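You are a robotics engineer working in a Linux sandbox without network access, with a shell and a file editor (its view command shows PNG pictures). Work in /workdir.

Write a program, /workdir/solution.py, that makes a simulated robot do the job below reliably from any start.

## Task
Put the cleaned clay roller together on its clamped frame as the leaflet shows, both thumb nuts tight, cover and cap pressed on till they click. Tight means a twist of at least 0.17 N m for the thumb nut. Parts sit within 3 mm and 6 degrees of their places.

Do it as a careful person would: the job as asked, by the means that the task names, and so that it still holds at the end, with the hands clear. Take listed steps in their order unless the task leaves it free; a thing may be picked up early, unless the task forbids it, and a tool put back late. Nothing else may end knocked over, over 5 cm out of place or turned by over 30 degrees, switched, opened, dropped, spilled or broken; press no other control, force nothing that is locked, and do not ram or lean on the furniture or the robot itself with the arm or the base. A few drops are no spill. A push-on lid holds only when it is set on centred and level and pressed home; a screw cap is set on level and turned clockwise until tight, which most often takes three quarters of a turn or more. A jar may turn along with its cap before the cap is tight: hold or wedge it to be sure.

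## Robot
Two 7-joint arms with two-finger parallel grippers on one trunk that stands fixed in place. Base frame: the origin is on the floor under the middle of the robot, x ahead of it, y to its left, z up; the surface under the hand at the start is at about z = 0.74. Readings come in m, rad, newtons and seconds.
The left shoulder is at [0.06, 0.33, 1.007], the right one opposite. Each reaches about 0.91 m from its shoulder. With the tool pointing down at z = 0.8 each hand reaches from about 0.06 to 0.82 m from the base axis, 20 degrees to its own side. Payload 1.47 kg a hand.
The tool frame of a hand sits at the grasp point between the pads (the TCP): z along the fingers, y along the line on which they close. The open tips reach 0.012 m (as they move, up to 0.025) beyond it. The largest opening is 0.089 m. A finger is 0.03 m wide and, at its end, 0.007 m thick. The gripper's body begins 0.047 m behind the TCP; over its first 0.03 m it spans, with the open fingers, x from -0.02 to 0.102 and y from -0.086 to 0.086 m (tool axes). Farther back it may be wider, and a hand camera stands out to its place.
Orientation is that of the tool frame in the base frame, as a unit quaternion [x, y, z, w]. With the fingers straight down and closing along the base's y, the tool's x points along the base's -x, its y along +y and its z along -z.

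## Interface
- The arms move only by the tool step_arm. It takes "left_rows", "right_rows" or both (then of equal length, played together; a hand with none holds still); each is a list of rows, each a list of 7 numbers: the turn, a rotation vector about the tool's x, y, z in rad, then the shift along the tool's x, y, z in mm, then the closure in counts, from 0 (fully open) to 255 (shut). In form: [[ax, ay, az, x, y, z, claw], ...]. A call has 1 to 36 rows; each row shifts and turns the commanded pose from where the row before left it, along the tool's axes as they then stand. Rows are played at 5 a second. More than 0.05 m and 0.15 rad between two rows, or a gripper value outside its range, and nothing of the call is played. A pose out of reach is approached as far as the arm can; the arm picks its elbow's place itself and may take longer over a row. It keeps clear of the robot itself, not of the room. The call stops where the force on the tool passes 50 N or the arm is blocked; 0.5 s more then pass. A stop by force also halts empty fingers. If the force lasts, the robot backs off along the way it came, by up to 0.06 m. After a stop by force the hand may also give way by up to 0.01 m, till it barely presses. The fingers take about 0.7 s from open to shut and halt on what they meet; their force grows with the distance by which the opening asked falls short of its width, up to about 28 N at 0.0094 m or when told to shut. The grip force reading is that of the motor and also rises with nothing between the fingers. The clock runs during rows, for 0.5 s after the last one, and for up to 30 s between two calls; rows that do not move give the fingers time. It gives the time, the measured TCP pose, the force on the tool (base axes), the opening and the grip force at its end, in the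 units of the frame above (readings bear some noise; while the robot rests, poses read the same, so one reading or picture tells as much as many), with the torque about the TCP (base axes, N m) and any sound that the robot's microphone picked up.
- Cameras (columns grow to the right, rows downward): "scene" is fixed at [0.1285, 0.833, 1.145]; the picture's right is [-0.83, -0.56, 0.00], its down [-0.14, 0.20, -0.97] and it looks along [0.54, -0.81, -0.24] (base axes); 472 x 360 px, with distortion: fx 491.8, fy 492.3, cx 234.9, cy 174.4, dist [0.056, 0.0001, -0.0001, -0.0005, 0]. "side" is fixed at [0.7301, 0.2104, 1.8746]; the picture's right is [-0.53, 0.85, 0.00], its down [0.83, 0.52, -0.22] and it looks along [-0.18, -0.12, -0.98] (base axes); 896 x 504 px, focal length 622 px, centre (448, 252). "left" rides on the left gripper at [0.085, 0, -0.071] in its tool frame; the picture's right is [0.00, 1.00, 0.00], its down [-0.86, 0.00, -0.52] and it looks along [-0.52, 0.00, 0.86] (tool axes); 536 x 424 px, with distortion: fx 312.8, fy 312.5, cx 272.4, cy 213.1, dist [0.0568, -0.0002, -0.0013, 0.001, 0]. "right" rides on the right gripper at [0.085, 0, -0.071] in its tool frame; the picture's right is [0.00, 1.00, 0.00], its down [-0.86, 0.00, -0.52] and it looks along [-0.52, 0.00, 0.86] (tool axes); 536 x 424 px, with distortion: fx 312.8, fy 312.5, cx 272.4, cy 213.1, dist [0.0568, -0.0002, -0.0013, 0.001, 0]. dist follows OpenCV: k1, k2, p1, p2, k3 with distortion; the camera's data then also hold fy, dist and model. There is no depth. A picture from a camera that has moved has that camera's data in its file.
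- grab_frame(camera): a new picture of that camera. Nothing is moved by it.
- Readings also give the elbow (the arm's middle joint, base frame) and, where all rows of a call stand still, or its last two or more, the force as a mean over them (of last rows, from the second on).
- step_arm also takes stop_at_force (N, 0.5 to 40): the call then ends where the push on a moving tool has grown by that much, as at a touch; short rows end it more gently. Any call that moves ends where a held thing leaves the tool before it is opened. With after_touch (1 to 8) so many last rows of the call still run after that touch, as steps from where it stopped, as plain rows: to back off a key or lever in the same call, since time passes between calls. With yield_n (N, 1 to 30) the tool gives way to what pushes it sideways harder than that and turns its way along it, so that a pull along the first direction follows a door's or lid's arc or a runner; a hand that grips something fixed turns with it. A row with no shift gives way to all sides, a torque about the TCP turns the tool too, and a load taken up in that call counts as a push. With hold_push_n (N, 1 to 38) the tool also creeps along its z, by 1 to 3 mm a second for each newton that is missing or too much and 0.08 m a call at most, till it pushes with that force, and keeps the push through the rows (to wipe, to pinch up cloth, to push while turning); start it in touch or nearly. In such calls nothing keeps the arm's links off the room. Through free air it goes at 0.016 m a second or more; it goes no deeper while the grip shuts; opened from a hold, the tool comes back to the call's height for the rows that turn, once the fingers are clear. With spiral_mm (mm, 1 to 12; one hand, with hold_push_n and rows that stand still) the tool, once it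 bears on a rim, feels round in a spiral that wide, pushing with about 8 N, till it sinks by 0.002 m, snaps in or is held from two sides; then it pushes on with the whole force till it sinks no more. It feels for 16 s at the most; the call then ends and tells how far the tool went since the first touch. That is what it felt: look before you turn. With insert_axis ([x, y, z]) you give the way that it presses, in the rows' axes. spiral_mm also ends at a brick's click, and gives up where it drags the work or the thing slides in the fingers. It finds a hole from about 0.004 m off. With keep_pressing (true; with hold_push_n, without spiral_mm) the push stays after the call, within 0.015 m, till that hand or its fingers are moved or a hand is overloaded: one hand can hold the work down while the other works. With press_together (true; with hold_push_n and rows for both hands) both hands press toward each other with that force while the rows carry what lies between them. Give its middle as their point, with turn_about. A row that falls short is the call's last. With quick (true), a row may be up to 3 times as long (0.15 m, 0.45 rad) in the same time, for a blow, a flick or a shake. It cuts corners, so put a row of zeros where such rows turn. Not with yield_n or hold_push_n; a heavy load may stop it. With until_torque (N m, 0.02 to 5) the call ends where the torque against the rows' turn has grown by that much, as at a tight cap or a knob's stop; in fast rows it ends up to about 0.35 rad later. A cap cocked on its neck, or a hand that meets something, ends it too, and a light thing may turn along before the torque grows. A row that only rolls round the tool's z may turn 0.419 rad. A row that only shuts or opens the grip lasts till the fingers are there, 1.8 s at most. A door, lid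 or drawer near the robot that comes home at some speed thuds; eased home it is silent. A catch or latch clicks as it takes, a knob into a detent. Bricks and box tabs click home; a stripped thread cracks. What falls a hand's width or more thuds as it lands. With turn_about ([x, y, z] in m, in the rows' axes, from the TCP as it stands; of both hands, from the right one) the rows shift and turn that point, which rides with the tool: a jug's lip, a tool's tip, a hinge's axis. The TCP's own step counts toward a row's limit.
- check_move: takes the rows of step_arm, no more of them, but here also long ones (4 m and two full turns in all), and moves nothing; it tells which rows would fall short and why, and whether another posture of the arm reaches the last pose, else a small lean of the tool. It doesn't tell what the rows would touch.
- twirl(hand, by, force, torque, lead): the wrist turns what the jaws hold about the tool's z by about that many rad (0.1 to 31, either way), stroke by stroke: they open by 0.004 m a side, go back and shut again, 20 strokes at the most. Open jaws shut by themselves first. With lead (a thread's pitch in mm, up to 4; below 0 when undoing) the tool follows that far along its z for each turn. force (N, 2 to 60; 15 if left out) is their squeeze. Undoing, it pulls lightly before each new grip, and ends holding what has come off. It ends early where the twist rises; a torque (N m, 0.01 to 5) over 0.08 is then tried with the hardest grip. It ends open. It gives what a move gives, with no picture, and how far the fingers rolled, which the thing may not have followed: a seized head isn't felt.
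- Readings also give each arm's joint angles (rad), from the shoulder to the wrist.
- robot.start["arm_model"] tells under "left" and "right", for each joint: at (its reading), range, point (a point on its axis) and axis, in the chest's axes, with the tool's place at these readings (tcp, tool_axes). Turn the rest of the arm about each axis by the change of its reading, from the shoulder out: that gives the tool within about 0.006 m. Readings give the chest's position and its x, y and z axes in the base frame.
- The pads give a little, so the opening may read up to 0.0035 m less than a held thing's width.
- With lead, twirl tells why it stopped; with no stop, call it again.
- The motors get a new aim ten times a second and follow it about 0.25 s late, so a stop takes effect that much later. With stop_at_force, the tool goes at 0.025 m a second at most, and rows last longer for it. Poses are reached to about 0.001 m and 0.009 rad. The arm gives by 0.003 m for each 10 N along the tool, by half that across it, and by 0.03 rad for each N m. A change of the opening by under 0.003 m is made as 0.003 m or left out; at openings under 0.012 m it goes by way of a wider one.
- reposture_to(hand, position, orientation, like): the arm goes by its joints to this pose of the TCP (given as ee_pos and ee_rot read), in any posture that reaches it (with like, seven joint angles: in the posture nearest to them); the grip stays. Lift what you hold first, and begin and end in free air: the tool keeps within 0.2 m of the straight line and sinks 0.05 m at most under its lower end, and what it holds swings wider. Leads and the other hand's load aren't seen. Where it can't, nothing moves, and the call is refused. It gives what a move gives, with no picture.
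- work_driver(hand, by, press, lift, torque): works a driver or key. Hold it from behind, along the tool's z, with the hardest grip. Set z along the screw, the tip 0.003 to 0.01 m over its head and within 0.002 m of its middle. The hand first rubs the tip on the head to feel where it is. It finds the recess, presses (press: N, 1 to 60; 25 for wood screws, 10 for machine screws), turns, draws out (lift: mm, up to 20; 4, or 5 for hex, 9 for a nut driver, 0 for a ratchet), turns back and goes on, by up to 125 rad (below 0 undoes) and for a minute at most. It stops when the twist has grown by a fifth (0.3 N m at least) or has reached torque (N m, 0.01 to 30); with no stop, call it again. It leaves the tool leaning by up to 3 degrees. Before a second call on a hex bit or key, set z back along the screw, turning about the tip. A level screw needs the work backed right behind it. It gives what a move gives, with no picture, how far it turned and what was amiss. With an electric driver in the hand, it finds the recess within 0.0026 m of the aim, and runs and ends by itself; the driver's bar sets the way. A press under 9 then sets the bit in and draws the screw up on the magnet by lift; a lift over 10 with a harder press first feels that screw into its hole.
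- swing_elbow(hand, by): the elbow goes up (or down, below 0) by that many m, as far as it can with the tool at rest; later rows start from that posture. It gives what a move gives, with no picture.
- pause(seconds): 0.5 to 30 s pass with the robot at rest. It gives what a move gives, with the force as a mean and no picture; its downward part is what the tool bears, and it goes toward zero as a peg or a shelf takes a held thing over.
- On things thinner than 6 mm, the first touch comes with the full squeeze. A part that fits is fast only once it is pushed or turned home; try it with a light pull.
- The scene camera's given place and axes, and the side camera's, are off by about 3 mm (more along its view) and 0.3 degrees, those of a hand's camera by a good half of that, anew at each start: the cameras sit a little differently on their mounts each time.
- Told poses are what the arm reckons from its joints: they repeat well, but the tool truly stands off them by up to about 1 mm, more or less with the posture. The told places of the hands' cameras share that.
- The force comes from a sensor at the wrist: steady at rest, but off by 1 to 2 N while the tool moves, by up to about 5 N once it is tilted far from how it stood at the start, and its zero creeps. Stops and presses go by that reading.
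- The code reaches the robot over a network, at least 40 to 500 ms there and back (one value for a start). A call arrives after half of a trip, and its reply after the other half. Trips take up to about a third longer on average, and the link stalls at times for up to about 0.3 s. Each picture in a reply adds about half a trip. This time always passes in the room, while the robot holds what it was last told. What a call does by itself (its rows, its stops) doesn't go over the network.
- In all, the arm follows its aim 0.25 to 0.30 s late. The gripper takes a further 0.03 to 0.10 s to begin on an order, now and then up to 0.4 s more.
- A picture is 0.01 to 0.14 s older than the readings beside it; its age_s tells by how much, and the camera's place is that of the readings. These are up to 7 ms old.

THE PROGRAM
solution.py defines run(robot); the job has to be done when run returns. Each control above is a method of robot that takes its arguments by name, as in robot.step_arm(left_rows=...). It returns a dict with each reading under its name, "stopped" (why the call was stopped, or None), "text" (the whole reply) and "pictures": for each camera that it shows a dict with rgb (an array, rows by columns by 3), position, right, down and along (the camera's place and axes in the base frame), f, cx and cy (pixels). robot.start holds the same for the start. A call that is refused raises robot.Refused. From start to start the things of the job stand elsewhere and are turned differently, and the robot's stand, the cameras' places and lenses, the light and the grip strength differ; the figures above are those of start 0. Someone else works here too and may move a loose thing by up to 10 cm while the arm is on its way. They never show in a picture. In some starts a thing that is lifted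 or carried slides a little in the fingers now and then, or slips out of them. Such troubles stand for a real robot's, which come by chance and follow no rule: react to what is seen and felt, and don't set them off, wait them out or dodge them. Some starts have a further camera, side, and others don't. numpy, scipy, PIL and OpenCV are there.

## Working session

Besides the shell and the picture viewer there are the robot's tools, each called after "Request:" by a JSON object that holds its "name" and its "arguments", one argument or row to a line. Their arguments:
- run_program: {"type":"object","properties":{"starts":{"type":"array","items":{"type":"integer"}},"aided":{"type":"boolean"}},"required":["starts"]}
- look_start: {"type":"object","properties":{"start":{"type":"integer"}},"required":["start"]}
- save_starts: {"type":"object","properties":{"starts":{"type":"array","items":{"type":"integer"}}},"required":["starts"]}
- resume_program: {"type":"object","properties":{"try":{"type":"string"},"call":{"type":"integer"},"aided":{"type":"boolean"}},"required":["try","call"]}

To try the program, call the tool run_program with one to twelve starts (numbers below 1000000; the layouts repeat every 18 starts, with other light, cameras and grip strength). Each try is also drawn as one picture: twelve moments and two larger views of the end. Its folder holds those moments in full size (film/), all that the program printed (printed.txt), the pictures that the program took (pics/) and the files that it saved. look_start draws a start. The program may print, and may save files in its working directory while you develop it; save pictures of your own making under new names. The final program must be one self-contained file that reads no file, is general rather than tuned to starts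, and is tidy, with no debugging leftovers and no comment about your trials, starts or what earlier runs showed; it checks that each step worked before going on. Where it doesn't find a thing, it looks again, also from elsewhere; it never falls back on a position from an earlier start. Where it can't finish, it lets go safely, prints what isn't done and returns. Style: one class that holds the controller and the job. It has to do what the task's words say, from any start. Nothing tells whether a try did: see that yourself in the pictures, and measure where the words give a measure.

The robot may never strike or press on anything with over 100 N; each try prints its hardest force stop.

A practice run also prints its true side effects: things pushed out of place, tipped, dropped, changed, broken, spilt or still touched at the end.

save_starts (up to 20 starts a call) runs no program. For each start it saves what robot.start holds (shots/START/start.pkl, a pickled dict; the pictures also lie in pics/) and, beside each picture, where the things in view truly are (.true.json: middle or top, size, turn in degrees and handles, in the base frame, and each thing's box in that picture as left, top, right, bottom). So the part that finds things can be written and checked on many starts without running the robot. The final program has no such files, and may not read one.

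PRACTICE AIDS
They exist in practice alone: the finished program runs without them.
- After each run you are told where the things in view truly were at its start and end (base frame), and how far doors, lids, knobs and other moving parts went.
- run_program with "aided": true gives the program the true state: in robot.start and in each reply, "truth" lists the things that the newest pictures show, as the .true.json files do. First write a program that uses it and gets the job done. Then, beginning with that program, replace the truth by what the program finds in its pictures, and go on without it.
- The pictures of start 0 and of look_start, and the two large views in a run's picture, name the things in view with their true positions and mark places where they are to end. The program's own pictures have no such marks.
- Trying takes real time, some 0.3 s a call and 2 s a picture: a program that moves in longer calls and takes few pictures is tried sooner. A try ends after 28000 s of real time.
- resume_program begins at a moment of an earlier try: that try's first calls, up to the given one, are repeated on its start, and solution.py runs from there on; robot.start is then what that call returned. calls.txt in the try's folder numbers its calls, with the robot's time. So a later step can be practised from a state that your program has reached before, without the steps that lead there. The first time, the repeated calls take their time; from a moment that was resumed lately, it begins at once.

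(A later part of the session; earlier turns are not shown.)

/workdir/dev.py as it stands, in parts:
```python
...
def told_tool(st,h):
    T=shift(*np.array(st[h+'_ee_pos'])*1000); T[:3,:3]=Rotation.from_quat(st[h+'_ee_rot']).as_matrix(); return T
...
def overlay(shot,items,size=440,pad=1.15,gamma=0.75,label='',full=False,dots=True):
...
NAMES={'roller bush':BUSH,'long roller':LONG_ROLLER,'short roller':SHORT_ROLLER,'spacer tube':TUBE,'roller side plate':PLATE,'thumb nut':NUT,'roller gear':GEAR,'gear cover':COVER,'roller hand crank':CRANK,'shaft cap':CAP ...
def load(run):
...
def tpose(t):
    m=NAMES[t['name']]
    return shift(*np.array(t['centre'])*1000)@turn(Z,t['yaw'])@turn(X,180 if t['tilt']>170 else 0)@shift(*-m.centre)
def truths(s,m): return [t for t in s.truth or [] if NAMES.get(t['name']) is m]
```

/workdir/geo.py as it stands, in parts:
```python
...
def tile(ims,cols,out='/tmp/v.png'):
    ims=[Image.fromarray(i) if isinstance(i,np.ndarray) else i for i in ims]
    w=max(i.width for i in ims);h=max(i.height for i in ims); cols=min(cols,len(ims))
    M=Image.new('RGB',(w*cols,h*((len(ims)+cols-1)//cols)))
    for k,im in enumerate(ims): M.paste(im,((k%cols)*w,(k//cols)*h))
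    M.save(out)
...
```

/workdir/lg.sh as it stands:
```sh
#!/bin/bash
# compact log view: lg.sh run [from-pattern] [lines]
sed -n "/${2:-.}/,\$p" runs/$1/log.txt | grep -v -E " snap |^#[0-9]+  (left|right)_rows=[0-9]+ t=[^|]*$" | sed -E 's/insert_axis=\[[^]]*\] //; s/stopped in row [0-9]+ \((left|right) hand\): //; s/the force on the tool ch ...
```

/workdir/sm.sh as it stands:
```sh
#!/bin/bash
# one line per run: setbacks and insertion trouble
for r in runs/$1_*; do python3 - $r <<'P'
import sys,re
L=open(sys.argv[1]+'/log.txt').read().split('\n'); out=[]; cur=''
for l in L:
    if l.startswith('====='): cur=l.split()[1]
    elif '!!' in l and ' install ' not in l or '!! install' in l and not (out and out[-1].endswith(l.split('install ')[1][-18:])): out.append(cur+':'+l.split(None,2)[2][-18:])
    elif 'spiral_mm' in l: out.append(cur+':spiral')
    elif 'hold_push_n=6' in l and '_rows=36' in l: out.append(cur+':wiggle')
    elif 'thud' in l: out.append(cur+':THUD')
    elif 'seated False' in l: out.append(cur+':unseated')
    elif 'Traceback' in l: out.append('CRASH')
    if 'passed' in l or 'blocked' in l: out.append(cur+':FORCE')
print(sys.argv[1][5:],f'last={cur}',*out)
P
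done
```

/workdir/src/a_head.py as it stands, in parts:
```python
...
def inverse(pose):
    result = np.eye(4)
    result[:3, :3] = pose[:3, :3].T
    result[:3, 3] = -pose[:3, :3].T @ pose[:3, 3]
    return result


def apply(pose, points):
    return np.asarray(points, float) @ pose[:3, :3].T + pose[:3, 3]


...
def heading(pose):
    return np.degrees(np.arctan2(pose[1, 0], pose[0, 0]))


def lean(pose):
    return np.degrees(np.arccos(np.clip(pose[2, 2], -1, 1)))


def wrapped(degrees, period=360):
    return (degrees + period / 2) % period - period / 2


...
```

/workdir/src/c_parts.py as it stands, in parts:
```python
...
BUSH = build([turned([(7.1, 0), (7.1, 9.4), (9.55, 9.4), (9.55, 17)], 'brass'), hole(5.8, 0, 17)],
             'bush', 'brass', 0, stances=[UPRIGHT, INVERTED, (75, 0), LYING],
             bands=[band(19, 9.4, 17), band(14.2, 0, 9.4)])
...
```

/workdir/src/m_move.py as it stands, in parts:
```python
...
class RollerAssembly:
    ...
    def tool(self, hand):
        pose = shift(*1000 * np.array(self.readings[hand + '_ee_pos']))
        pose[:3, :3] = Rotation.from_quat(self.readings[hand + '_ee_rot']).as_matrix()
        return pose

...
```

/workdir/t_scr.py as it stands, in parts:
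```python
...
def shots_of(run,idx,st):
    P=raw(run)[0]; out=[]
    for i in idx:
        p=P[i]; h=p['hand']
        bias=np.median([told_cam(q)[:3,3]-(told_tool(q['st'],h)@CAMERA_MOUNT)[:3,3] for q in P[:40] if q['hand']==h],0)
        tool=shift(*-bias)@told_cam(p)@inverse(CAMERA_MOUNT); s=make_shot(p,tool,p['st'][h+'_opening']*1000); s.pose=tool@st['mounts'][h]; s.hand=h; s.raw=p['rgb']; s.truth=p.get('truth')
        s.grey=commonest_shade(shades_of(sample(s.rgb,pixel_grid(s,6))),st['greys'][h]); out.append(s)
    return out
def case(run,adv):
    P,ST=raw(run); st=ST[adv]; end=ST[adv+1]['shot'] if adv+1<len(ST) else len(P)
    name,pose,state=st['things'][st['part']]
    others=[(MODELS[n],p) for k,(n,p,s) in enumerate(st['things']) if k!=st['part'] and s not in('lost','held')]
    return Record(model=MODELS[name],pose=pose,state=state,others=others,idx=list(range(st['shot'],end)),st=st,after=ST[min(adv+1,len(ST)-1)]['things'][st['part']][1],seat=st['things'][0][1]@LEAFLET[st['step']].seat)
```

```bash
cd /workdir; ./sm.sh 018 | sed -E 's/( 9:rwise than planned)+/ 9:rwise.../g; s/( 1:k does not show it)+/ 1:noshow.../g' | cut -c1-420; for r in 114 116; do echo "--- $r"; grep -E "=====|found|scrutiny|!! (rech|insp|pick the f|plan|scru|touch)|touch |thud|left the tool|  plan" runs/018_start$r/log.txt | cut -c1-170 | awk '/===== (9|1) /{f=1} f' | grep -A60 -E "===== $([ $r = 114 ] && echo 9 || echo 1) " | head -44; done
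```

```text
018_start0 last=13 0:spiral 10: where it was seen 10: where it was seen
018_start10 last=13 3:spiral 6:spiral 7:spiral 8:spiral 12:it has slipped out 12:it has slipped out 12:k does not show it 12: where it was seen 12: where it was seen 12:rwise than planned 12:rwise than planned 12: where it was seen 12: where it was seen 12:spiral 12: where it was seen 12: where it was seen
018_start114 last=9 0:spiral 1:spiral 3: where it was seen 3: where it was seen 3:it has slipped out 3:it has slipped out 8:it has slipped out 8:it has slipped out 8:it has slipped out 8:it has slipped out 8:spiral 9: where it was seen 9: where it was seen 9:THUD 9:it has slipped out 9:it has slipped out 9:THUD 9:it has slipped out 9:it has slipped out 9:rwise... 9: where it was seen 9: where it was seen 9:rwise...
018_start116 last=1 1: fingers missed it 1: fingers missed it 1:it has slipped out 1:it has slipped out 1:it has slipped out 1:it has slipped out 1:noshow... 1:none 1:it is out of reach 1:it is out of reach 1:noshow...
018_start117 last=13
018_start119 last=13 1:spiral 9:spiral 10:spiral
018_start120 last=13 10:rwise than planned 10:rwise than planned
018_start2 last=13 0:spiral 1:spiral 5:spiral 6: where it was seen 6: where it was seen 12:omething beside it
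--- 114
===== 9 gear seen t 1125.5 adv 17 01:15
  plan left 0.6 final w 18 tilt [0, 0] yaw [-96, 0] 0s
  !! recheck it is not where it was seen
===== 9 gear doubtful t 1130.1 adv 18 01:15
  scrutiny gear certain [ 304.28 -140.81  747.9 ] ERR [-0.72 -0.81 -0.1 ] yaw 0.3 lean 0.2 true tilt 0 foot 0 38s
===== 9 gear certain t 1150.0 adv 19 01:16
  plan left 0.6 final w 18 tilt [0, 0] yaw [-121, 0] 0s
#455  left_rows=32 t=1201.0 [ 391.7 -125.7  913.7] F [-0.7, 0.4, -0.6] T [-0.05, -0.12, 0.02] w 0.0 q [37, 21, 20, 99, -8, 60, -1] | heard: thud stopped in row 15 (left h
  !! inspect_load it has slipped out
===== 9 gear lost t 1206.2 adv 20 01:17
  found gear [ 368.04 -191.07  740.  ] ERR [ 0.07 -1.08 -0.1 ] yaw -2.7 lean 0.2 true tilt 180 foot 0 11s
  scrutiny gear certain [ 368.67 -190.55  747.83] ERR [ 0.67 -0.55 -0.17] yaw 0.5 lean 179.8 true tilt 180 foot 0 39s
===== 9 gear certain t 1247.7 adv 21 01:17
  plan left 3.3 stop [621.97  99.03 756.49] lean 126 w 28.4 tilt [15, 39] yaw [-147, -45] 31s
===== 9 gear doubtful t 1322.2 adv 22 01:19
  scrutiny gear certain [626.16  94.65 751.58] ERR [ 0.16 -1.35 -0.42] yaw 0.1 lean 121.1 true tilt 122 foot -5 39s
===== 9 gear certain t 1341.0 adv 23 01:20
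  plan left 1.1 stop [ 347.5  -219.59  755.48] lean 119 w 28.4 tilt [1, 1] yaw [-45, -90] 13s
#526  left_rows=32 t=1399.4 [589.   88.2 920.8] F [-0.3, 0.1, -0.3] T [0.02, -0.05, 0.02] w 0.0 q [20, 25, 6, 92, -3, 65, -21] | heard: thud stopped in row 9 (left hand):
  !! inspect_load it has slipped out
===== 9 gear lost t 1404.6 adv 24 01:21
  found gear [627.69  79.56 740.  ] ERR [-0.28 -1.45 -0.1 ] yaw 29.8 lean 0.2 true tilt 180 foot 0 4s
  scrutiny gear certain [627.92  80.52 747.83] ERR [-0.08 -0.48 -0.17] yaw 0.3 lean 179.9 true tilt 180 foot 0 32s
===== 9 gear certain t 1429.8 adv 25 01:21
  plan left 3.3 stop [621.97  99.03 756.49] lean 126 w 28.4 tilt [15, 39] yaw [42, -45] 38s
===== 9 gear doubtful t 1494.4 adv 26 01:23
  scrutiny gear certain [625.38  95.22 751.46] ERR [-0.62 -0.78 -0.54] yaw -0.9 lean 121.0 true tilt 122 foot -5 33s
===== 9 gear certain t 1513.7 adv 27 01:23
  plan left 1.1 stop [362.5    8.41 755.48] lean 119 w 28.4 tilt [1, 1] yaw [-46, -90] 10s
===== 9 gear seen t 1575.3 adv 28 01:24
  plan right 1.1 stop [ 347.5  -219.59  755.48] lean 119 w 28.4 tilt [1, 1] yaw [90, 90] 12s
  !! recheck it lies otherwise than planned
===== 9 gear seen t 1602.6 adv 29 01:24
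  plan right 4.2 stop [ 342.61 -231.39  755.48] lean 119 w 28.4 tilt [13, 13] yaw [-81, 38] 23s
  !! recheck it lies otherwise than planned
===== 9 gear seen t 1634.4 adv 30 01:25
  plan right 1.1 stop [ 347.5  -219.59  755.48] lean 119 w 28.4 tilt [3, 1] yaw [92, 90] 18s
===== 9 gear seen t 1693.0 adv 31 01:26
  plan right 1.1 stop [ 347.5  -219.59  755.48] lean 119 w 28.4 tilt [1, 1] yaw [-90, -90] 14s
  !! recheck it lies otherwise than planned
===== 9 gear seen t 1716.7 adv 32 01:26
  plan right 4.2 stop [ 342.61 -231.39  755.48] lean 119 w 28.4 tilt [15, 13] yaw [-84, 38] 16s
  !! recheck it lies otherwise than planned
===== 9 gear seen t 1734.1 adv 33 01:27
--- 116
===== 1 bush seen t 176.6 adv 1 00:59
  plan left 4.7 final w 19 tilt [15, 15] yaw [-105, -179] 7s
  !! pick the fingers missed it
===== 1 bush doubtful t 221.8 adv 2 01:00
  scrutiny bush certain [716.74 267.4  748.42] ERR [-1.26 -0.6   0.42] yaw 0.0 lean 0.3 true tilt 0 foot 0 31s
===== 1 bush certain t 244.0 adv 3 01:00
  plan left 4.7 final w 19 tilt [15, 15] yaw [120, -179] 7s
  !! pick the fingers missed it
===== 1 bush doubtful t 282.9 adv 4 01:01
  scrutiny bush certain [720.5  256.8  748.42] ERR [-1.5  -1.2   0.42] yaw 0.0 lean 0.2 true tilt 0 foot 0 48s
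===== 1 bush certain t 320.2 adv 5 01:02
  plan left 5.0 final w 19 tilt [15, 15] yaw [30, 1] 7s
#130  left_rows=10 t=365.2 [715.6 253.8 816.4] F [0.3, 0.1, 0.0] T [-0.02, 0.02, -0.01] w 0.0 | stopped in row 8 (left hand): the held thing left the tool; the commanded 
  !! inspect_load it has slipped out
===== 1 bush lost t 371.4 adv 6 01:02
  found bush [741.4  223.92 740.  ] ERR [-1.61  0.93  0.5 ] yaw 0.0 lean 0.1 true tilt 180 foot 0 6s
  scrutiny bush certain [740.92 222.11 748.49] ERR [-2.08 -0.89  0.49] yaw 0.0 lean 179.7 true tilt 180 foot 0 35s
===== 1 bush certain t 410.8 adv 7 01:03
  plan left 6.7 stop [411.32 -10.5  753.75] lean 106 w 14.2 tilt [15, 59] yaw [-150, 0] 11s
===== 1 bush doubtful t 485.0 adv 8 01:04
  scrutiny bush certain [415.13 -11.42 750.43] ERR [0.13 0.58 0.43] yaw 0.0 lean 73.8 true tilt 74 foot -6 44s
===== 1 bush certain t 520.0 adv 9 01:05
  plan left 6.9 final w 19 tilt [14, 60] yaw [-1, 1] 8s
#197  left_rows=10 t=573.5 [435.5 -11.5 804.4] F [0.6, 0.5, -0.1] T [-0.06, 0.1, 0.03] w 0.0 | stopped in row 6 (left hand): the held thing left the tool; the commanded p
  !! inspect_load it has slipped out
===== 1 bush lost t 579.5 adv 10 01:06
  found bush [ 590.09 -590.63  750.01] ERR [  -9.94 -636.57  -20.18] yaw 0.0 lean 91.2 true tilt 0 foot 21 228s
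  !! scrutinise a closer look does not show it
===== 1 bush lost t 859.2 adv 11 01:10
  found bush [ 583.05 -628.92  749.55] ERR [ -16.61 -673.55  -20.55] yaw 0.0 lean 90.6 true tilt 0 foot 21 111s
  !! scrutinise a closer look does not show it
===== 1 bush lost t 1018.0 adv 12 01:13
  found bush [ 471.96 -594.95  747.74] ERR [-127.75 -636.8   -20.79] yaw 0.0 lean 80.0 true tilt 0 foot 21 134s
  !! scrutinise a closer look does not show it
===== 1 bush lost t 1187.3 adv 13 01:16
  found bush [ 578.75 -607.    746.83] ERR [ -21.16 -651.45  -20.99] yaw 0.0 lean 75.1 true tilt 0 foot 21 18s
  !! scrutinise a closer look does not show it
===== 1 bush lost t 1244.7 adv 14 01:17
  found bush [823.32 327.68 747.49] ERR [211.66 277.2  -20.82] yaw 0.0 lean 78.6 true tilt 0 foot 21 246s
  !! scrutinise a closer look does not show it
===== 1 bush lost t 1515.6 adv 15 01:21
  found bush [875.26 317.69 739.99] ERR [267.24 274.72 -21.51] yaw 0.0 lean 0.2 true tilt 0 foot 21 12s
  scrutiny bush doubtful [867.05 265.28 749.56] ERR [259.05 222.28 -20.44] yaw 0.0 lean 69.9 true tilt 0 foot 21 32s
===== 1 bush doubtful t 1563.8 adv 16 01:22
```

```bash
cd /workdir && ./lg.sh 018_start116 "===== 1 bush seen" 200 | grep -v -E "weigh|examine" | head -64
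```

```text
===== 1 bush seen t 176.6 adv 1 00:59
 plan left 4.7 final w 19 tilt [15, 15] yaw [-105, -179] 7s
#73 reposture_to t=194.9 [ 429.8 -620.2 1060.1] F [-0.1, -0.3, -0.2] w 30.3 q [-19, -2, -19, 104, -1, 78, 0]
 recheck ERR [-0.68 -1.73 0.49] yaw 0.0 lean 0.1 true tilt 0 foot 0
#77 r8 saf=7 t=206.5 [683.5 259.8 802.6] F [0.5, 0.0, 0.5] w 28.8
 recheck ERR [-0.75 -1.71 0.48] yaw 0.0 lean 0.1 true tilt 0 foot 0
#83 r10 saf=7.0 t=217.2 [682.8 259.6 777.5] F [0.5, 0.4, 0.2] w 28.8
 lower left 0.2
 !! pick the fingers missed it
===== 1 bush doubtful t 221.8 adv 2 01:00
 scrutiny bush certain [716.74 267.4 748.42] ERR [-1.26 -0.6 0.42] yaw 0.0 lean 0.3 true tilt 0 foot 0 31s
===== 1 bush certain t 244.0 adv 3 01:00
 plan left 4.7 final w 19 tilt [15, 15] yaw [120, -179] 7s
 recheck ERR [-1.96 0.6 0.31] yaw 0.0 lean 0.2 true tilt 0 foot 0
#101 r8 saf=7 t=274.5 [712.8 273.6 801.7] F [0.3, 0.2, 0.5] w 27.9
 recheck ERR [-1.93 0.53 0.31] yaw 0.0 lean 0.2 true tilt 0 foot 0
#104 r10 saf=7.0 t=279.8 [712.7 274. 777.2] F [0.2, 0.1, 0.4] w 27.9
 lower left 0.0
 !! pick the fingers missed it
===== 1 bush doubtful t 282.9 adv 4 01:01
 scrutiny bush certain [720.5 256.8 748.42] ERR [-1.5 -1.2 0.42] yaw 0.0 lean 0.2 true tilt 0 foot 0 48s
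===== 1 bush certain t 320.2 adv 5 01:02
 plan left 5.0 final w 19 tilt [15, 15] yaw [30, 1] 7s
 recheck ERR [-0.37 -0.84 0.4 ] yaw 0.0 lean 0.2 true tilt 0 foot 0
#124 r8 saf=7 t=355.8 [716.4 254.1 802.2] F [0.8, 0.3, -0.2] w 27.9
 recheck ERR [-0.36 -0.91 0.41] yaw 0.0 lean 0.2 true tilt 0 foot 0
#127 r10 saf=7.0 t=361.1 [716.1 253.6 777. ] F [0.3, 0.1, -0.1] w 27.9
 lower left -0.2
 fit bush 0.57 d[ 0.15 -0.03 -0.03] w[-0. 0.44 0. ]
 inhand ERR [-0.11 0.05 -0.13] yaw 0.0 lean 0.7 true tilt 0 foot 0
#130 r10 t=365.2 [715.6 253.8 816.4] F [0.3, 0.1, 0.0] w 0.0 | the held thing left the tool
 !! inspect_load it has slipped out
 !! carry it has slipped out
 !! install it has slipped out
===== 1 bush lost t 371.4 adv 6 01:02
 found bush [741.4 223.92 740. ] ERR [-1.61 0.93 0.5 ] yaw 0.0 lean 0.1 true tilt 180 foot 0 6s
 scrutiny bush certain [740.92 222.11 748.49] ERR [-2.08 -0.89 0.49] yaw 0.0 lean 179.7 true tilt 180 foot 0 35s
===== 1 bush certain t 410.8 adv 7 01:03
 plan left 6.7 stop [411.32 -10.5 753.75] lean 106 w 14.2 tilt [15, 59] yaw [-150, 0] 11s
 recheck ERR [-2.05 -0.86 0.51] yaw 0.0 lean 179.7 true tilt 180 foot 0
#152 r8 saf=7 t=445.7 [726.9 214.6 797.2] F [0.7, 0.6, -0.3] w 24.0
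 recheck ERR [-2.03 -1.17 0.5 ] yaw 0.0 lean 179.7 true tilt 180 foot 0
#155 r10 saf=7.0 t=452.7 [727.9 214.3 772. ] F [0.8, 0.6, -0.4] w 24.0
 lower left -0.4
 fit bush 0.49 d[-0.6 0.45 -0.04] w[0.06 0.32 0.04]
 inhand ERR [-2.85 -1.2 -0.09] yaw 0.0 lean 179.6 true tilt 180 foot 0
 fit bush 0.48 d[-0.19 -0.07 1.52] w[-0.02 1.19 0.02]
 fit bush 0.24 d[ 0.01 0.06 -0.21] w[ 0.02 -0.06 -0.02]
 inhand ERR [-1.99 -2.42 4.91] yaw 0.0 lean 104.5 true tilt 106 foot 41
#167 r11 saf=4 t=480.9 [400.8 -10.3 774.9] F [0.7, 0.0, -0.2] w 14.7 | TOUCH
 lower left 7.6
===== 1 bush doubtful t 485.0 adv 8 01:04
#172 reposture_to t=495.1 [ 430.6 619.9 1059.6] F [0.9, 0.4, 0.0] w 27.6 q [-29, -2, -9, 104, 0, 78, 0]
 scrutiny bush certain [415.13 -11.42 750.43] ERR [0.13 0.58 0.43] yaw 0.0 lean 73.8 true tilt 74 foot -6 44s
===== 1 bush certain t 520.0 adv 9 01:05
 plan left 6.9 final w 19 tilt [14, 60] yaw [-1, 1] 8s
 recheck ERR [0.46 0.94 0.41] yaw 0.0 lean 73.7 true tilt 74 foot -6
#189 r8 saf=7 t=560.9 [436. -11.5 797.8] F [0.6, 0.4, -0.2] w 27.6
 recheck ERR [0.49 0.88 0.41] yaw 0.0 lean 73.7 true tilt 74 foot -6
#194 r10 saf=7.0 t=569.7 [435.5 -11.4 772.1] F [0.9, -0.1, 0.0] w 27.6
 lower left -0.1
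 fit bush 0.45 d[-0.1 0.05 -0.04] w[0.01 0.34 0.02]
 inhand ERR [ 0.86 -0.35 1.65] yaw 0.0 lean 73.3 true tilt 75 foot -6
#197 r10 t=573.5 [435.5 -11.5 804.4] F [0.6, 0.5, -0.1] w 0.0 | the held thing left the tool
```

```bash
cd /workdir && for r in 018_start114 018_start10 018_start116 016_start2 016_start4 016_start10 016_start17; do echo "--- $r"; grep -n -B7 -E "left the tool" runs/$r/log.txt | grep -v -E " snap | fit " | sed -E 's/ T \[[^]]*\]//; s/; the commanded.*//; s/  +/ /g; s/ q \[[^]]*\]//' | cut -c1-190; done | head -110
```

```text
--- 018_start114
239-#158 right_rows=4 t=338.8 [541.6 251.4 889.9] F [-0.2, -0.4, -0.7] w 31.7
240-#159 right_rows=10 stop_at_force=7.0 t=341.6 [541.6 251.3 868.1] F [-0.2, -0.2, -0.5] w 31.7
241- lower left 0.0
242-#160 right_rows=1 t=342.6 [541.6 251.3 868.1] F [-0.2, -0.2, -0.2] w 21.6
245- inhand ERR [-0.05 -0.95 0.03] yaw 0.4 lean 0.5 true tilt 0 foot 6
246:#162 right_rows=10 t=344.6 [541.6 251.2 901.9] F [0.0, -0.3, -3.7] w 7.2 | stopped in row 7 (right hand): the held thing left the tool
252- inhand ERR [ -4.57 -14.17 4.46] yaw 33.1 lean 15.7 true tilt 0 foot 12
253:#166 right_rows=28 t=348.0 [541. 248.2 938.7] F [-0.5, 0.0, 0.0] w 0.0 | stopped in row 5 (right hand): the held thing left the tool
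--
529-#333 right_rows=10 stop_at_force=7.0 t=787.4 [ 377.9 -396.3 770.7] F [-0.7, -1.0, -0.3] w 34.1
530- lower left -0.2
531-#334 right_rows=1 t=788.6 [ 377.9 -396.4 770.9] F [-0.8, -1.2, -0.1] w 24.7
534- inhand ERR [-1.05 -0.74 -0.32] yaw 0.0 lean 0.8 true tilt 0 foot 0
535-#336 right_rows=10 t=791.3 [ 377.5 -396.3 811. ] F [-0.4, -0.7, -0.8] w 24.7
536:#338 right_rows=36 t=793.3 [ 382.5 -376.6 821.7] F [-0.6, -0.9, -0.3] w 0.0 | stopped in row 7 (right hand): the held thing left the tool
--
580-#365 right_rows=10 stop_at_force=7.0 t=862.9 [ 404.2 -399.1 773.3] F [-0.5, -1.0, -0.4] w 34.8
581- lower left -0.1
582-#366 right_rows=1 t=863.9 [ 404.3 -399.2 773.3] F [-0.3, -1.0, -0.4] w 24.5
585- inhand ERR [ 0.17 -1.37 0.22] yaw 0.0 lean 90.2 true tilt 90 foot -4
586-#368 right_rows=10 t=866.6 [ 404.6 -399.7 813.1] F [-0.7, -0.8, -1.0] w 24.5
587:#370 right_rows=31 t=870.8 [ 318.9 -172.9 813.2] F [-0.2, -1.4, -0.4] w 0.0 | stopped in row 18 (right hand): the held thing left the tool
--
748- inhand ERR [-0.12 -0.98 0.32] yaw -1.2 lean 0.3 true tilt 1 foot 0
749-#453 left_rows=10 t=1197.3 [ 304.3 -140.9 813.5] F [-0.3, 0.5, -0.7] w 17.3
750:#455 left_rows=32 t=1201.0 [ 391.7 -125.7 913.7] F [-0.7, 0.4, -0.6] w 0.0 | heard: thud stopped in row 15 (left hand): the held thing left the tool
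--
893- inhand ERR [ 0.13 -0.99 -0.43] yaw -3.1 lean 121.3 true tilt 122 foot -5
894-#524 left_rows=10 t=1396.9 [623.1 97.1 815.3] F [-0.6, 0.1, -0.6] w 28.3
895:#526 left_rows=32 t=1399.4 [589. 88.2 920.8] F [-0.3, 0.1, -0.3] w 0.0 | heard: thud stopped in row 9 (left hand): the held thing left the tool
--- 018_start10
704-#429 right_rows=10 stop_at_force=7.0 t=1243.8 [ 548.9 -269.7 768.3] F [-0.7, -0.9, 0.6] w 28.0
705- lower left 0.2
706-#430 right_rows=1 t=1245.0 [ 549.3 -269.9 768.5] F [-0.5, -1.0, 0.7] w 19.2
709- inhand ERR [-0.21 1.2 0.52] yaw 0.1 lean 0.7 true tilt 0 foot 0
710-#432 right_rows=10 t=1248.2 [ 548.8 -269.4 807.8] F [-0.8, -1.0, -0.1] w 19.2
711:#434 right_rows=14 t=1250.5 [ 584.4 -162.3 878.9] F [-0.4, -1.1, 0.3] w 0.0 | stopped in row 6 (right hand): the held thing left the tool
--- 018_start116
189-#126 left_rows=4 t=358.1 [716.4 254. 799.4] F [0.6, 0.2, 0.2] w 27.9
190-#127 left_rows=10 stop_at_force=7.0 t=361.1 [716.1 253.6 777. ] F [0.3, 0.1, -0.1] w 27.9
191- lower left -0.2
192-#128 left_rows=1 t=362.4 [716.1 253.6 777.2] F [0.4, 0.0, 0.1] w 20.1
195- inhand ERR [-0.11 0.05 -0.13] yaw 0.0 lean 0.7 true tilt 0 foot 0
196:#130 left_rows=10 t=365.2 [715.6 253.8 816.4] F [0.3, 0.1, 0.0] w 0.0 | stopped in row 8 (left hand): the held thing left the tool
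--
327-#193 left_rows=4 t=566.7 [435.6 -11.7 794.7] F [0.7, 0.3, 0.2] w 27.6
328-#194 left_rows=10 stop_at_force=7.0 t=569.7 [435.5 -11.4 772.1] F [0.9, -0.1, 0.0] w 27.6
329- lower left -0.1
330-#195 left_rows=1 t=571.0 [435.5 -11.5 772.1] F [0.7, 0.1, -0.2] w 19.5
333- inhand ERR [ 0.86 -0.35 1.65] yaw 0.0 lean 73.3 true tilt 75 foot -6
334:#197 left_rows=10 t=573.5 [435.5 -11.5 804.4] F [0.6, 0.5, -0.1] w 0.0 | stopped in row 6 (left hand): the held thing left the tool
--- 016_start2
108-#80 right_rows=10 stop_at_force=7.0 t=191.1 [481.3 326.3 778.9] F [-0.1, -0.6, -0.2] w 27.6
109- lower left 0.2
110-#81 right_rows=1 t=192.2 [481.3 326.3 779. ] F [0.0, -0.4, 0.1] w 19.6
113- inhand ERR [ 0.07 1.31 -0.02] yaw 0.0 lean 0.3 true tilt 1 foot 0
114-#83 right_rows=10 t=195.3 [481.4 326.3 819. ] F [0.2, -0.1, -0.6] w 19.6
115:#85 right_rows=36 t=200.5 [518.7 255.1 842.2] F [0.2, -0.1, 0.2] w 0.0 | stopped in row 21 (right hand): the held thing left the tool
--- 016_start4
--- 016_start10
--- 016_start17
```

```bash
cd /workdir && grep -E "^#(5[0-9]|8[2-7]|10[3-8]|12[7-9]|130) " runs/018_start116/log.txt | sed -E 's/ T \[[^]]*\]//; s/; the commanded.*//; s/  +/ /g' | cut -c1-170; grep -E "plan" runs/018_start116/log.txt | head -1;  cat > /tmp/t3.py <<'EOF'
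from t_scr import *
run='018_start116'; ims=[]
for adv in (1,3,5):
    c=case(run,adv); S=shots_of(run,c.idx,c.st)
    for s in S:
        t=min(truths(s,BUSH),key=lambda t:abs(t['centre'][1]-.26)); print(adv,t['centre'],t['tilt'],s.tool[:3,3].round(1))
        ims.append(overlay(s,[(BUSH,tpose(t))],size=320,pad=3.2,dots=False))
tile(ims,4)
EOF
OMP_NUM_THREADS=1 PYTHONPATH=.:$PYTHONPATH python3 /tmp/t3.py
```

```text
#50 right_rows=4 t=137.7 [509.6 117.7 798.3] F [0.2, -0.3, -0.5] w 27.6
#51 right_rows=4 t=139.4 [509.4 118.6 798.2] F [0.0, -0.1, -0.4] w 27.6
#52 right_rows=4 t=141.2 [509.7 117.8 799.5] F [0.1, -0.4, 0.2] w 27.6
#53 right_rows=10 stop_at_force=7.0 t=144.1 [509.2 117.6 775.7] F [-0.1, -0.2, 0.2] w 27.6
#54 right_rows=4 t=146.0 [509.2 117.7 777. ] F [0.3, -0.1, 0.3] w 27.6
#55 right_rows=1 t=147.4 [509.3 119.1 777.3] F [0.4, -0.2, 1.6] w 20.1
#56 snap 12 right bush
#57 right_rows=10 t=150.9 [509.4 118.4 816.6] F [0.4, -0.2, -0.1] w 20.1
#59 right_rows=33 t=158.9 [607. 44.2 829.7] F [0.2, -0.7, -0.7] w 20.1 q [41, 47, -10, 72, 8, 62, -31]
#82 left_rows=4 t=214.2 [682.7 259.9 799.2] F [0.6, -0.1, 0.3] w 28.8
#83 left_rows=10 stop_at_force=7.0 t=217.2 [682.8 259.6 777.5] F [0.5, 0.4, 0.2] w 28.8
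#84 left_rows=4 t=218.9 [683.8 260. 777.7] F [0.3, 0.0, 0.0] w 28.8
#85 left_rows=1 t=220.3 [683.9 259.6 777.9] F [0.5, 0.1, 0.1] w 0.0
#86 left_rows=1 t=221.8 [683.7 260.2 777.4] F [0.5, 0.0, 0.3] w 27.9
#103 left_rows=4 t=276.9 [713.4 274.2 799.1] F [0.5, 0.1, 0.0] w 27.9
#104 left_rows=10 stop_at_force=7.0 t=279.8 [712.7 274. 777.2] F [0.2, 0.1, 0.4] w 27.9
#105 left_rows=1 t=281.4 [713.5 274.1 780. ] F [-0.4, 0.8, 3.4] w 0.0
#106 left_rows=1 t=282.9 [712.8 274.1 776.8] F [0.3, 0.2, 0.1] w 27.9
#108 left_rows=36 t=291.7 [715.8 307.5 808.9] F [0.3, -0.2, -0.1] w 27.9 q [-16, 49, 26, 76, -20, 58, -51]
#127 left_rows=10 stop_at_force=7.0 t=361.1 [716.1 253.6 777. ] F [0.3, 0.1, -0.1] w 27.9
#128 left_rows=1 t=362.4 [716.1 253.6 777.2] F [0.4, 0.0, 0.1] w 20.1
#129 snap 27 left bush
#130 left_rows=10 t=365.2 [715.6 253.8 816.4] F [0.3, 0.1, 0.0] w 0.0 | stopped in row 8 (left hand): the held thing left the tool
  plan right 2.4 final w 19 tilt [0, 0] yaw [180, 61] 9s
1 [0.686, 0.268, 0.748] 0 [682.6 258.9 832.2]
1 [0.686, 0.268, 0.748] 0 [683.3 259.7 802.6]
3 [0.718, 0.268, 0.748] 0 [713.3 273.9 832.3]
3 [0.718, 0.268, 0.748] 0 [712.7 273.6 801.9]
5 [0.722, 0.258, 0.748] 0 [714.4 253.3 831.9]
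5 [0.722, 0.258, 0.748] 0 [716.7 253.9 802.4]
5 [0.722, 0.257, 0.749] 0 [716.1 253.8 777.2]
```

View /tmp/v.png

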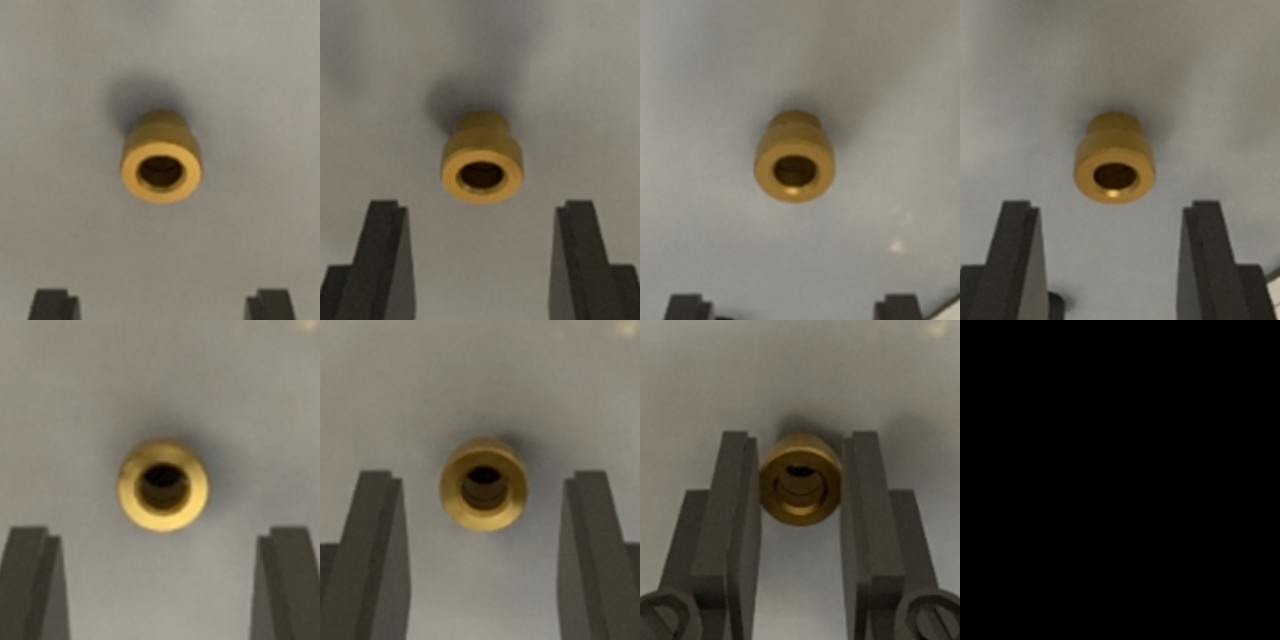

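```bash
cd /workdir && cat > t_slips.py <<'EOF'
from dev import *
import sys
for run in sys.argv[1:]:
    P=pickle.load(open(f'runs/{run}/shots.pkl','rb')); out=[]; prev=None; n=0
    for p in P:
        h=p['hand']; T=told_tool(p['st'],h); w=p['st'][h+'_opening']*1000; cur=None
        if p['st'][h+'_finger_force']>8 and w>3:
            c=[(np.linalg.norm(apply(inverse(T),np.array(t['centre'])*1000)-(0,0,20)),t) for t in p['truth'] or [] if t['name'] in NAMES and NAMES[t['name']].name==p['tag']]
            if c:
                t=min(c,key=lambda x:x[0])[1]; cur=(p['tag'],apply(inverse(T),np.array(t['centre'])*1000),t['tilt'],wrapped(t['yaw']-heading(T)),lean(T),h)
                if prev and prev[0]==cur[0]:
                    n+=1; d=cur[1]-prev[1]
                    if np.linalg.norm(d)>1.8: out.append(f"{cur[0]}{d.round(1)} tilt{prev[2]}>{cur[2]}")
        prev=cur
    print(run,n,*out,flush=True)
EOF
OMP_NUM_THREADS=1 python3 t_slips.py 018_start{0,2,10,114,116,117,119,120} 016_start{2,4,10,17} 017_start3
```

```text
018_start0 15
018_start2 14
018_start10 34 short roller[-1.4 -0.1  1.9] tilt0>0 cover[0.4 0.6 2.2] tilt0>2 crank[-1.8 -0.1 -0. ] tilt90>12
018_start114 19 short roller[-7.1 -0.2 26.5] tilt0>0 gear[-1.9 -1.1  2. ] tilt180>129
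018_start116 2 bush[ 1.8 -1.9  3.4] tilt180>106
018_start117 14
018_start119 14
018_start120 14
016_start2 1
016_start4 14 long roller[-0.1  0.8  2. ] tilt0>1
016_start10 13
016_start17 25 crank[-1.3  1.3 -0.4] tilt90>91
017_start3 23 long roller[-1.6 -0.7  1. ] tilt0>0 thumb nut[ 0.4 -2.1  0.4] tilt0>1
```

```bash
cd /workdir && grep -E "=====|found|scrutiny|!! (rech|insp|pick the f|plan|scru|touch)|touch |  plan" runs/018_start10/log.txt | cut -c1-170 | grep -A70 "===== 12" | head -70; ./lg.sh 018_start114 "adv 28 " 14;  ./lg.sh 018_start2 "===== 12 " 14
```

```text
===== 12 crank seen t 1226.5 adv 14 01:17
  plan right 3.1 final w 19 tilt [0, 0] yaw [64, 90] 0s
  !! inspect_load it has slipped out
===== 12 crank lost t 1256.2 adv 15 01:18
  found crank [635.79 -76.8  764.5 ] ERR [  2.83 180.8   16.91] yaw 94.3 lean 77.3 true tilt 90 foot -1 5s
  !! scrutinise a closer look does not show it
===== 12 crank lost t 1283.9 adv 16 01:19
  found crank [ 642.59 -208.77  754.97] ERR [-0.08  0.38  3.92] yaw 0.7 lean 86.6 true tilt 90 foot -1 16s
  scrutiny crank certain [ 660.44 -237.9   749.74] ERR [-0.56  0.1   0.74] yaw 0.2 lean 92.1 true tilt 90 foot -1 38s
===== 12 crank certain t 1333.8 adv 17 01:19
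  plan right 1.1 stop [ 512.23 -199.1   749.49] lean 90 w 17.8 tilt [2, 0] yaw [-7, -90] 51s
===== 12 crank seen t 1411.0 adv 18 01:21
  plan right 1.0 stop [ 512.23 -199.1   749.49] lean 90 w 17.8 tilt [0, 0] yaw [90, 90] 106s
  !! recheck it is not where it was seen
===== 12 crank doubtful t 1456.2 adv 19 01:24
  scrutiny crank certain [ 485.91 -220.82  748.98] ERR [-0.09  0.18 -0.02] yaw -0.5 lean 89.2 true tilt 90 foot -1 32s
===== 12 crank certain t 1484.6 adv 20 01:24
  plan right 1.1 stop [ 512.23 -199.1   749.49] lean 90 w 17.8 tilt [1, 0] yaw [-91, -90] 92s
===== 12 crank seen t 1563.8 adv 21 01:26
  plan right 1.0 stop [ 512.23 -199.1   749.49] lean 90 w 17.8 tilt [0, 0] yaw [90, 90] 81s
===== 12 crank seen t 1640.1 adv 22 01:28
  plan right 1.0 stop [ 512.23 -199.1   749.49] lean 90 w 17.8 tilt [0, 0] yaw [90, 90] 94s
===== 12 crank seen t 1711.2 adv 23 01:31
  plan right 1.0 stop [ 512.23 -199.1   749.49] lean 90 w 17.8 tilt [0, 0] yaw [90, 90] 90s
===== 12 crank seen t 1780.6 adv 24 01:33
  plan right 1.0 stop [ 512.23 -199.1   749.49] lean 90 w 17.8 tilt [0, 0] yaw [90, 90] 77s
===== 12 crank seen t 1851.5 adv 25 01:35
  plan right 1.0 stop [ 512.23 -199.1   749.49] lean 90 w 17.8 tilt [0, 0] yaw [90, 90] 89s
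===== 12 crank seen t 1915.8 adv 26 01:37
  plan right 1.0 stop [ 512.23 -199.1   749.49] lean 90 w 17.8 tilt [0, 0] yaw [90, 90] 89s
===== 12 crank seen t 1986.8 adv 27 01:40
  plan right 1.0 stop [ 512.23 -199.1   749.49] lean 90 w 17.8 tilt [0, 0] yaw [90, 90] 91s
===== 12 crank seen t 2052.3 adv 28 01:42
  plan right 1.0 stop [ 512.23 -199.1   749.49] lean 90 w 17.8 tilt [0, 0] yaw [90, 90] 77s
===== 12 crank seen t 2115.9 adv 29 01:44
  plan right 1.0 stop [ 512.23 -199.1   749.49] lean 90 w 17.8 tilt [0, 0] yaw [90, 90] 78s
===== 12 crank seen t 2180.3 adv 30 01:46
  plan right 1.0 stop [ 512.23 -199.1   749.49] lean 90 w 17.8 tilt [0, 0] yaw [90, 90] 77s
===== 12 crank seen t 2243.6 adv 31 01:48
  plan right 1.0 stop [ 512.23 -199.1   749.49] lean 90 w 17.8 tilt [0, 0] yaw [90, 90] 81s
===== 12 crank seen t 2304.9 adv 32 01:50
  plan right 1.0 stop [ 512.23 -199.1   749.49] lean 90 w 17.8 tilt [0, 0] yaw [90, 90] 89s
===== 12 crank seen t 2366.6 adv 33 01:52
  plan right 1.0 stop [ 512.23 -199.1   749.49] lean 90 w 17.8 tilt [0, 0] yaw [90, 90] 77s
===== 12 crank seen t 2434.5 adv 34 01:55
  plan right 1.0 stop [ 512.23 -199.1   749.49] lean 90 w 17.8 tilt [0, 0] yaw [90, 90] 60s
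  !! recheck it lies otherwise than planned
===== 12 crank seen t 2471.3 adv 35 01:56
  plan right 4.8 stop [ 458.77 -214.69  742.58] lean 16 w 17.8 tilt [32, 61] yaw [-88, 90] 6s
  !! recheck it is not where it was seen
===== 12 crank doubtful t 2490.2 adv 36 01:56
  scrutiny crank certain [ 486.7  -220.39  748.78] ERR [ 0.7  -0.39 -0.22] yaw -0.3 lean 89.4 true tilt 90 foot -1 30s
===== 12 crank certain t 2511.3 adv 37 01:57
  plan right 1.1 stop [ 512.23 -199.1   749.49] lean 90 w 17.8 tilt [1, 0] yaw [90, 90] 43s
===== 12 crank seen t 2577.8 adv 38 01:59
  plan right 1.0 stop [ 512.23 -199.1   749.49] lean 90 w 17.8 tilt [0, 0] yaw [90, 90] 62s
===== 12 crank seen t 2660.5 adv 39 02:01
  plan right 1.0 stop [ 512.23 -199.1   749.49] lean 90 w 17.8 tilt [0, 0] yaw [90, 90] 69s
  !! recheck it is not where it was seen
===== 12 crank doubtful t 2697.4 adv 40 02:02
  scrutiny crank certain [ 484.21 -225.66  750.53] ERR [0.21 0.34 1.53] yaw 0.9 lean 86.9 true tilt 90 foot -1 28s
===== 12 crank certain t 2725.6 adv 41 02:03
  plan right 9.9 stop [ 458.77 -214.69  742.58] lean 16 w 17.8 tilt [42, 61] yaw [-87, 90] 76s
===== 12 crank doubtful t 2803.8 adv 42 02:05
  scrutiny crank certain [ 485.62 -214.37  761.4 ] ERR [0.62 0.63 0.4 ] yaw -0.4 lean 0.2 true tilt 0 foot 0 33s
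===== 12 crank certain t 2831.5 adv 43 02:06
  plan right 3.1 final w 19 tilt [0, 0] yaw [0, -90] 0s
===== 13 cap seen t 2881.5 adv 44 02:06
  plan right 1.7 final w 18 tilt [0, 0] yaw [-60, 135] 4s
===== 9 gear seen t 1575.3 adv 28 01:24
 plan right 1.1 stop [ 347.5 -219.59 755.48] lean 119 w 28.4 tilt [1, 1] yaw [90, 90] 12s
 examine 0.29 [362.18 1.56 752.42] yaw -33 lean 111
 examine 0.40 [362.54 0.57 752.14] yaw -36 lean 117
 examine 0.15 [366.05 2.63 747.9 ] yaw 51 lean 0
 examine 0.20 [361.21 -1.02 747.9 ] yaw 57 lean 0
 examine 0.14 [358.62 3.17 747.9 ] yaw 44 lean 0
 examine 0.18 [365.97 1.4 747.9 ] yaw -11 lean 0
 examine 0.17 [363.2 -6.2 747.9] yaw 21 lean 180
 examine 0.15 [359.48 -3.88 747.9 ] yaw 1 lean 180
 examine 0.17 [363.16 -6.27 747.9 ] yaw 20 lean 180
 examine 0.16 [359.66 -5.38 747.9 ] yaw 1 lean 180
 examine 0.15 [362.72 1.85 751.76] yaw -97 lean 124
 examine 0.22 [367.94 8.69 751.74] yaw 157 lean 121
===== 12 crank seen t 1105.2 adv 14 01:15
 plan left 2.6 final w 19 tilt [0, 0] yaw [-47, -90] 1s
 examine 0.49 [500.2 -12.02 761.38] yaw -47 lean 0
 examine 0.49 [500.2 -12.03 761.37] yaw -47 lean 0
 recheck ERR [ 0.2 -0.03 0.37] yaw 0.2 lean 0.2 true tilt 0 foot 0
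#377 r8 saf=7 t=1114.7 [482.1 7.8 792.6] F [0.2, -0.4, 0.5] w 28.0
 examine 0.30 [501.95 -10.88 761.39] yaw -51 lean 0
 examine 0.32 [502.39 -10.41 761.39] yaw -52 lean 0
 examine 0.29 [494.46 -20.76 761.41] yaw -25 lean 0
 examine 0.27 [504.21 -9.26 761.41] yaw -57 lean 0
 examine 0.40 [532.76 -55.67 761.41] yaw 120 lean 0
 examine 0.23 [492.92 -39.73 761.41] yaw 16 lean 0
 examine 0.06 [491.42 -2.41 754.23] yaw -57 lean 89
 examine 0.09 [481.76 -22.94 752.95] yaw -15 lean 88
```

```bash
cd /workdir && ls && wc -l src/*.py && cat build.py ed.py dev_cfg.py
```

```text
base0.py
build.py
calib1.py
calib2.pkl
calib2.py
calib3.py
colstat.py
colstat2.py
dev.py
dev_aided.py
dev_base.py
dev_cfg.py
dev_log.py
dev_survey.py
dimfit.py
ed.py
fitleaf.py
fitparts.py
fitparts2.py
frames.json
frames.py
geo.py
lg.sh
mkcases.py
mont.py
pics
plantest.py
runs
shades.pkl
shots
shots.py
show.py
sm.sh
solution.py
src
src_bak016
start0
surveys.py
t_cal.py
t_cal2.py
t_cal3.py
t_fit.py
t_flip.py
t_flip2.py
t_fr.py
t_hand.py
t_loc.py
t_mo.py
t_re.py
t_scr.py
t_slide.py
t_slips.py
t_sp.py
t_stock.py
t_sweep.py
t_v1.py
truth_all.py
  102 src/a_head.py
  108 src/b_solid.py
   97 src/c_parts.py
  175 src/d_hand.py
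  212 src/e_see.py
  354 src/f_find.py
  193 src/m_move.py
  185 src/n_look.py
  108 src/o_plan.py
  230 src/p_handle.py
   77 src/q_job.py
 1841 total
import glob,sys
s=''.join(open(f).read() for f in sorted(glob.glob('/workdir/src/*.py')))
for f in sys.argv[1:]: s+='\n\n'+open(f).read()
open('/workdir/solution.py','w').write(s); compile(s,'solution.py','exec'); print(len(s.splitlines()),'lines')
def sub(p,a,b,n=1):
    s=open(p).read(); assert s.count(a)>=1,(p,a); open(p,'w').write(s.replace(a,b) if n==0 else s.replace(a,b,n))
def between(p,a,b,new):
    s=open(p).read(); i=s.index(a); j=s.index(b,i+1) if b else len(s); open(p,'w').write(s[:i]+new+s[j:])
c='src/c_parts.py'; d='src/d_hand.py'; e='src/e_see.py'; f='src/f_find.py'; m='src/m_move.py'; h='src/p_handle.py'; n='src/n_look.py'; o='src/o_plan.py'; q='src/q_job.py'
DROPS=0.0
```

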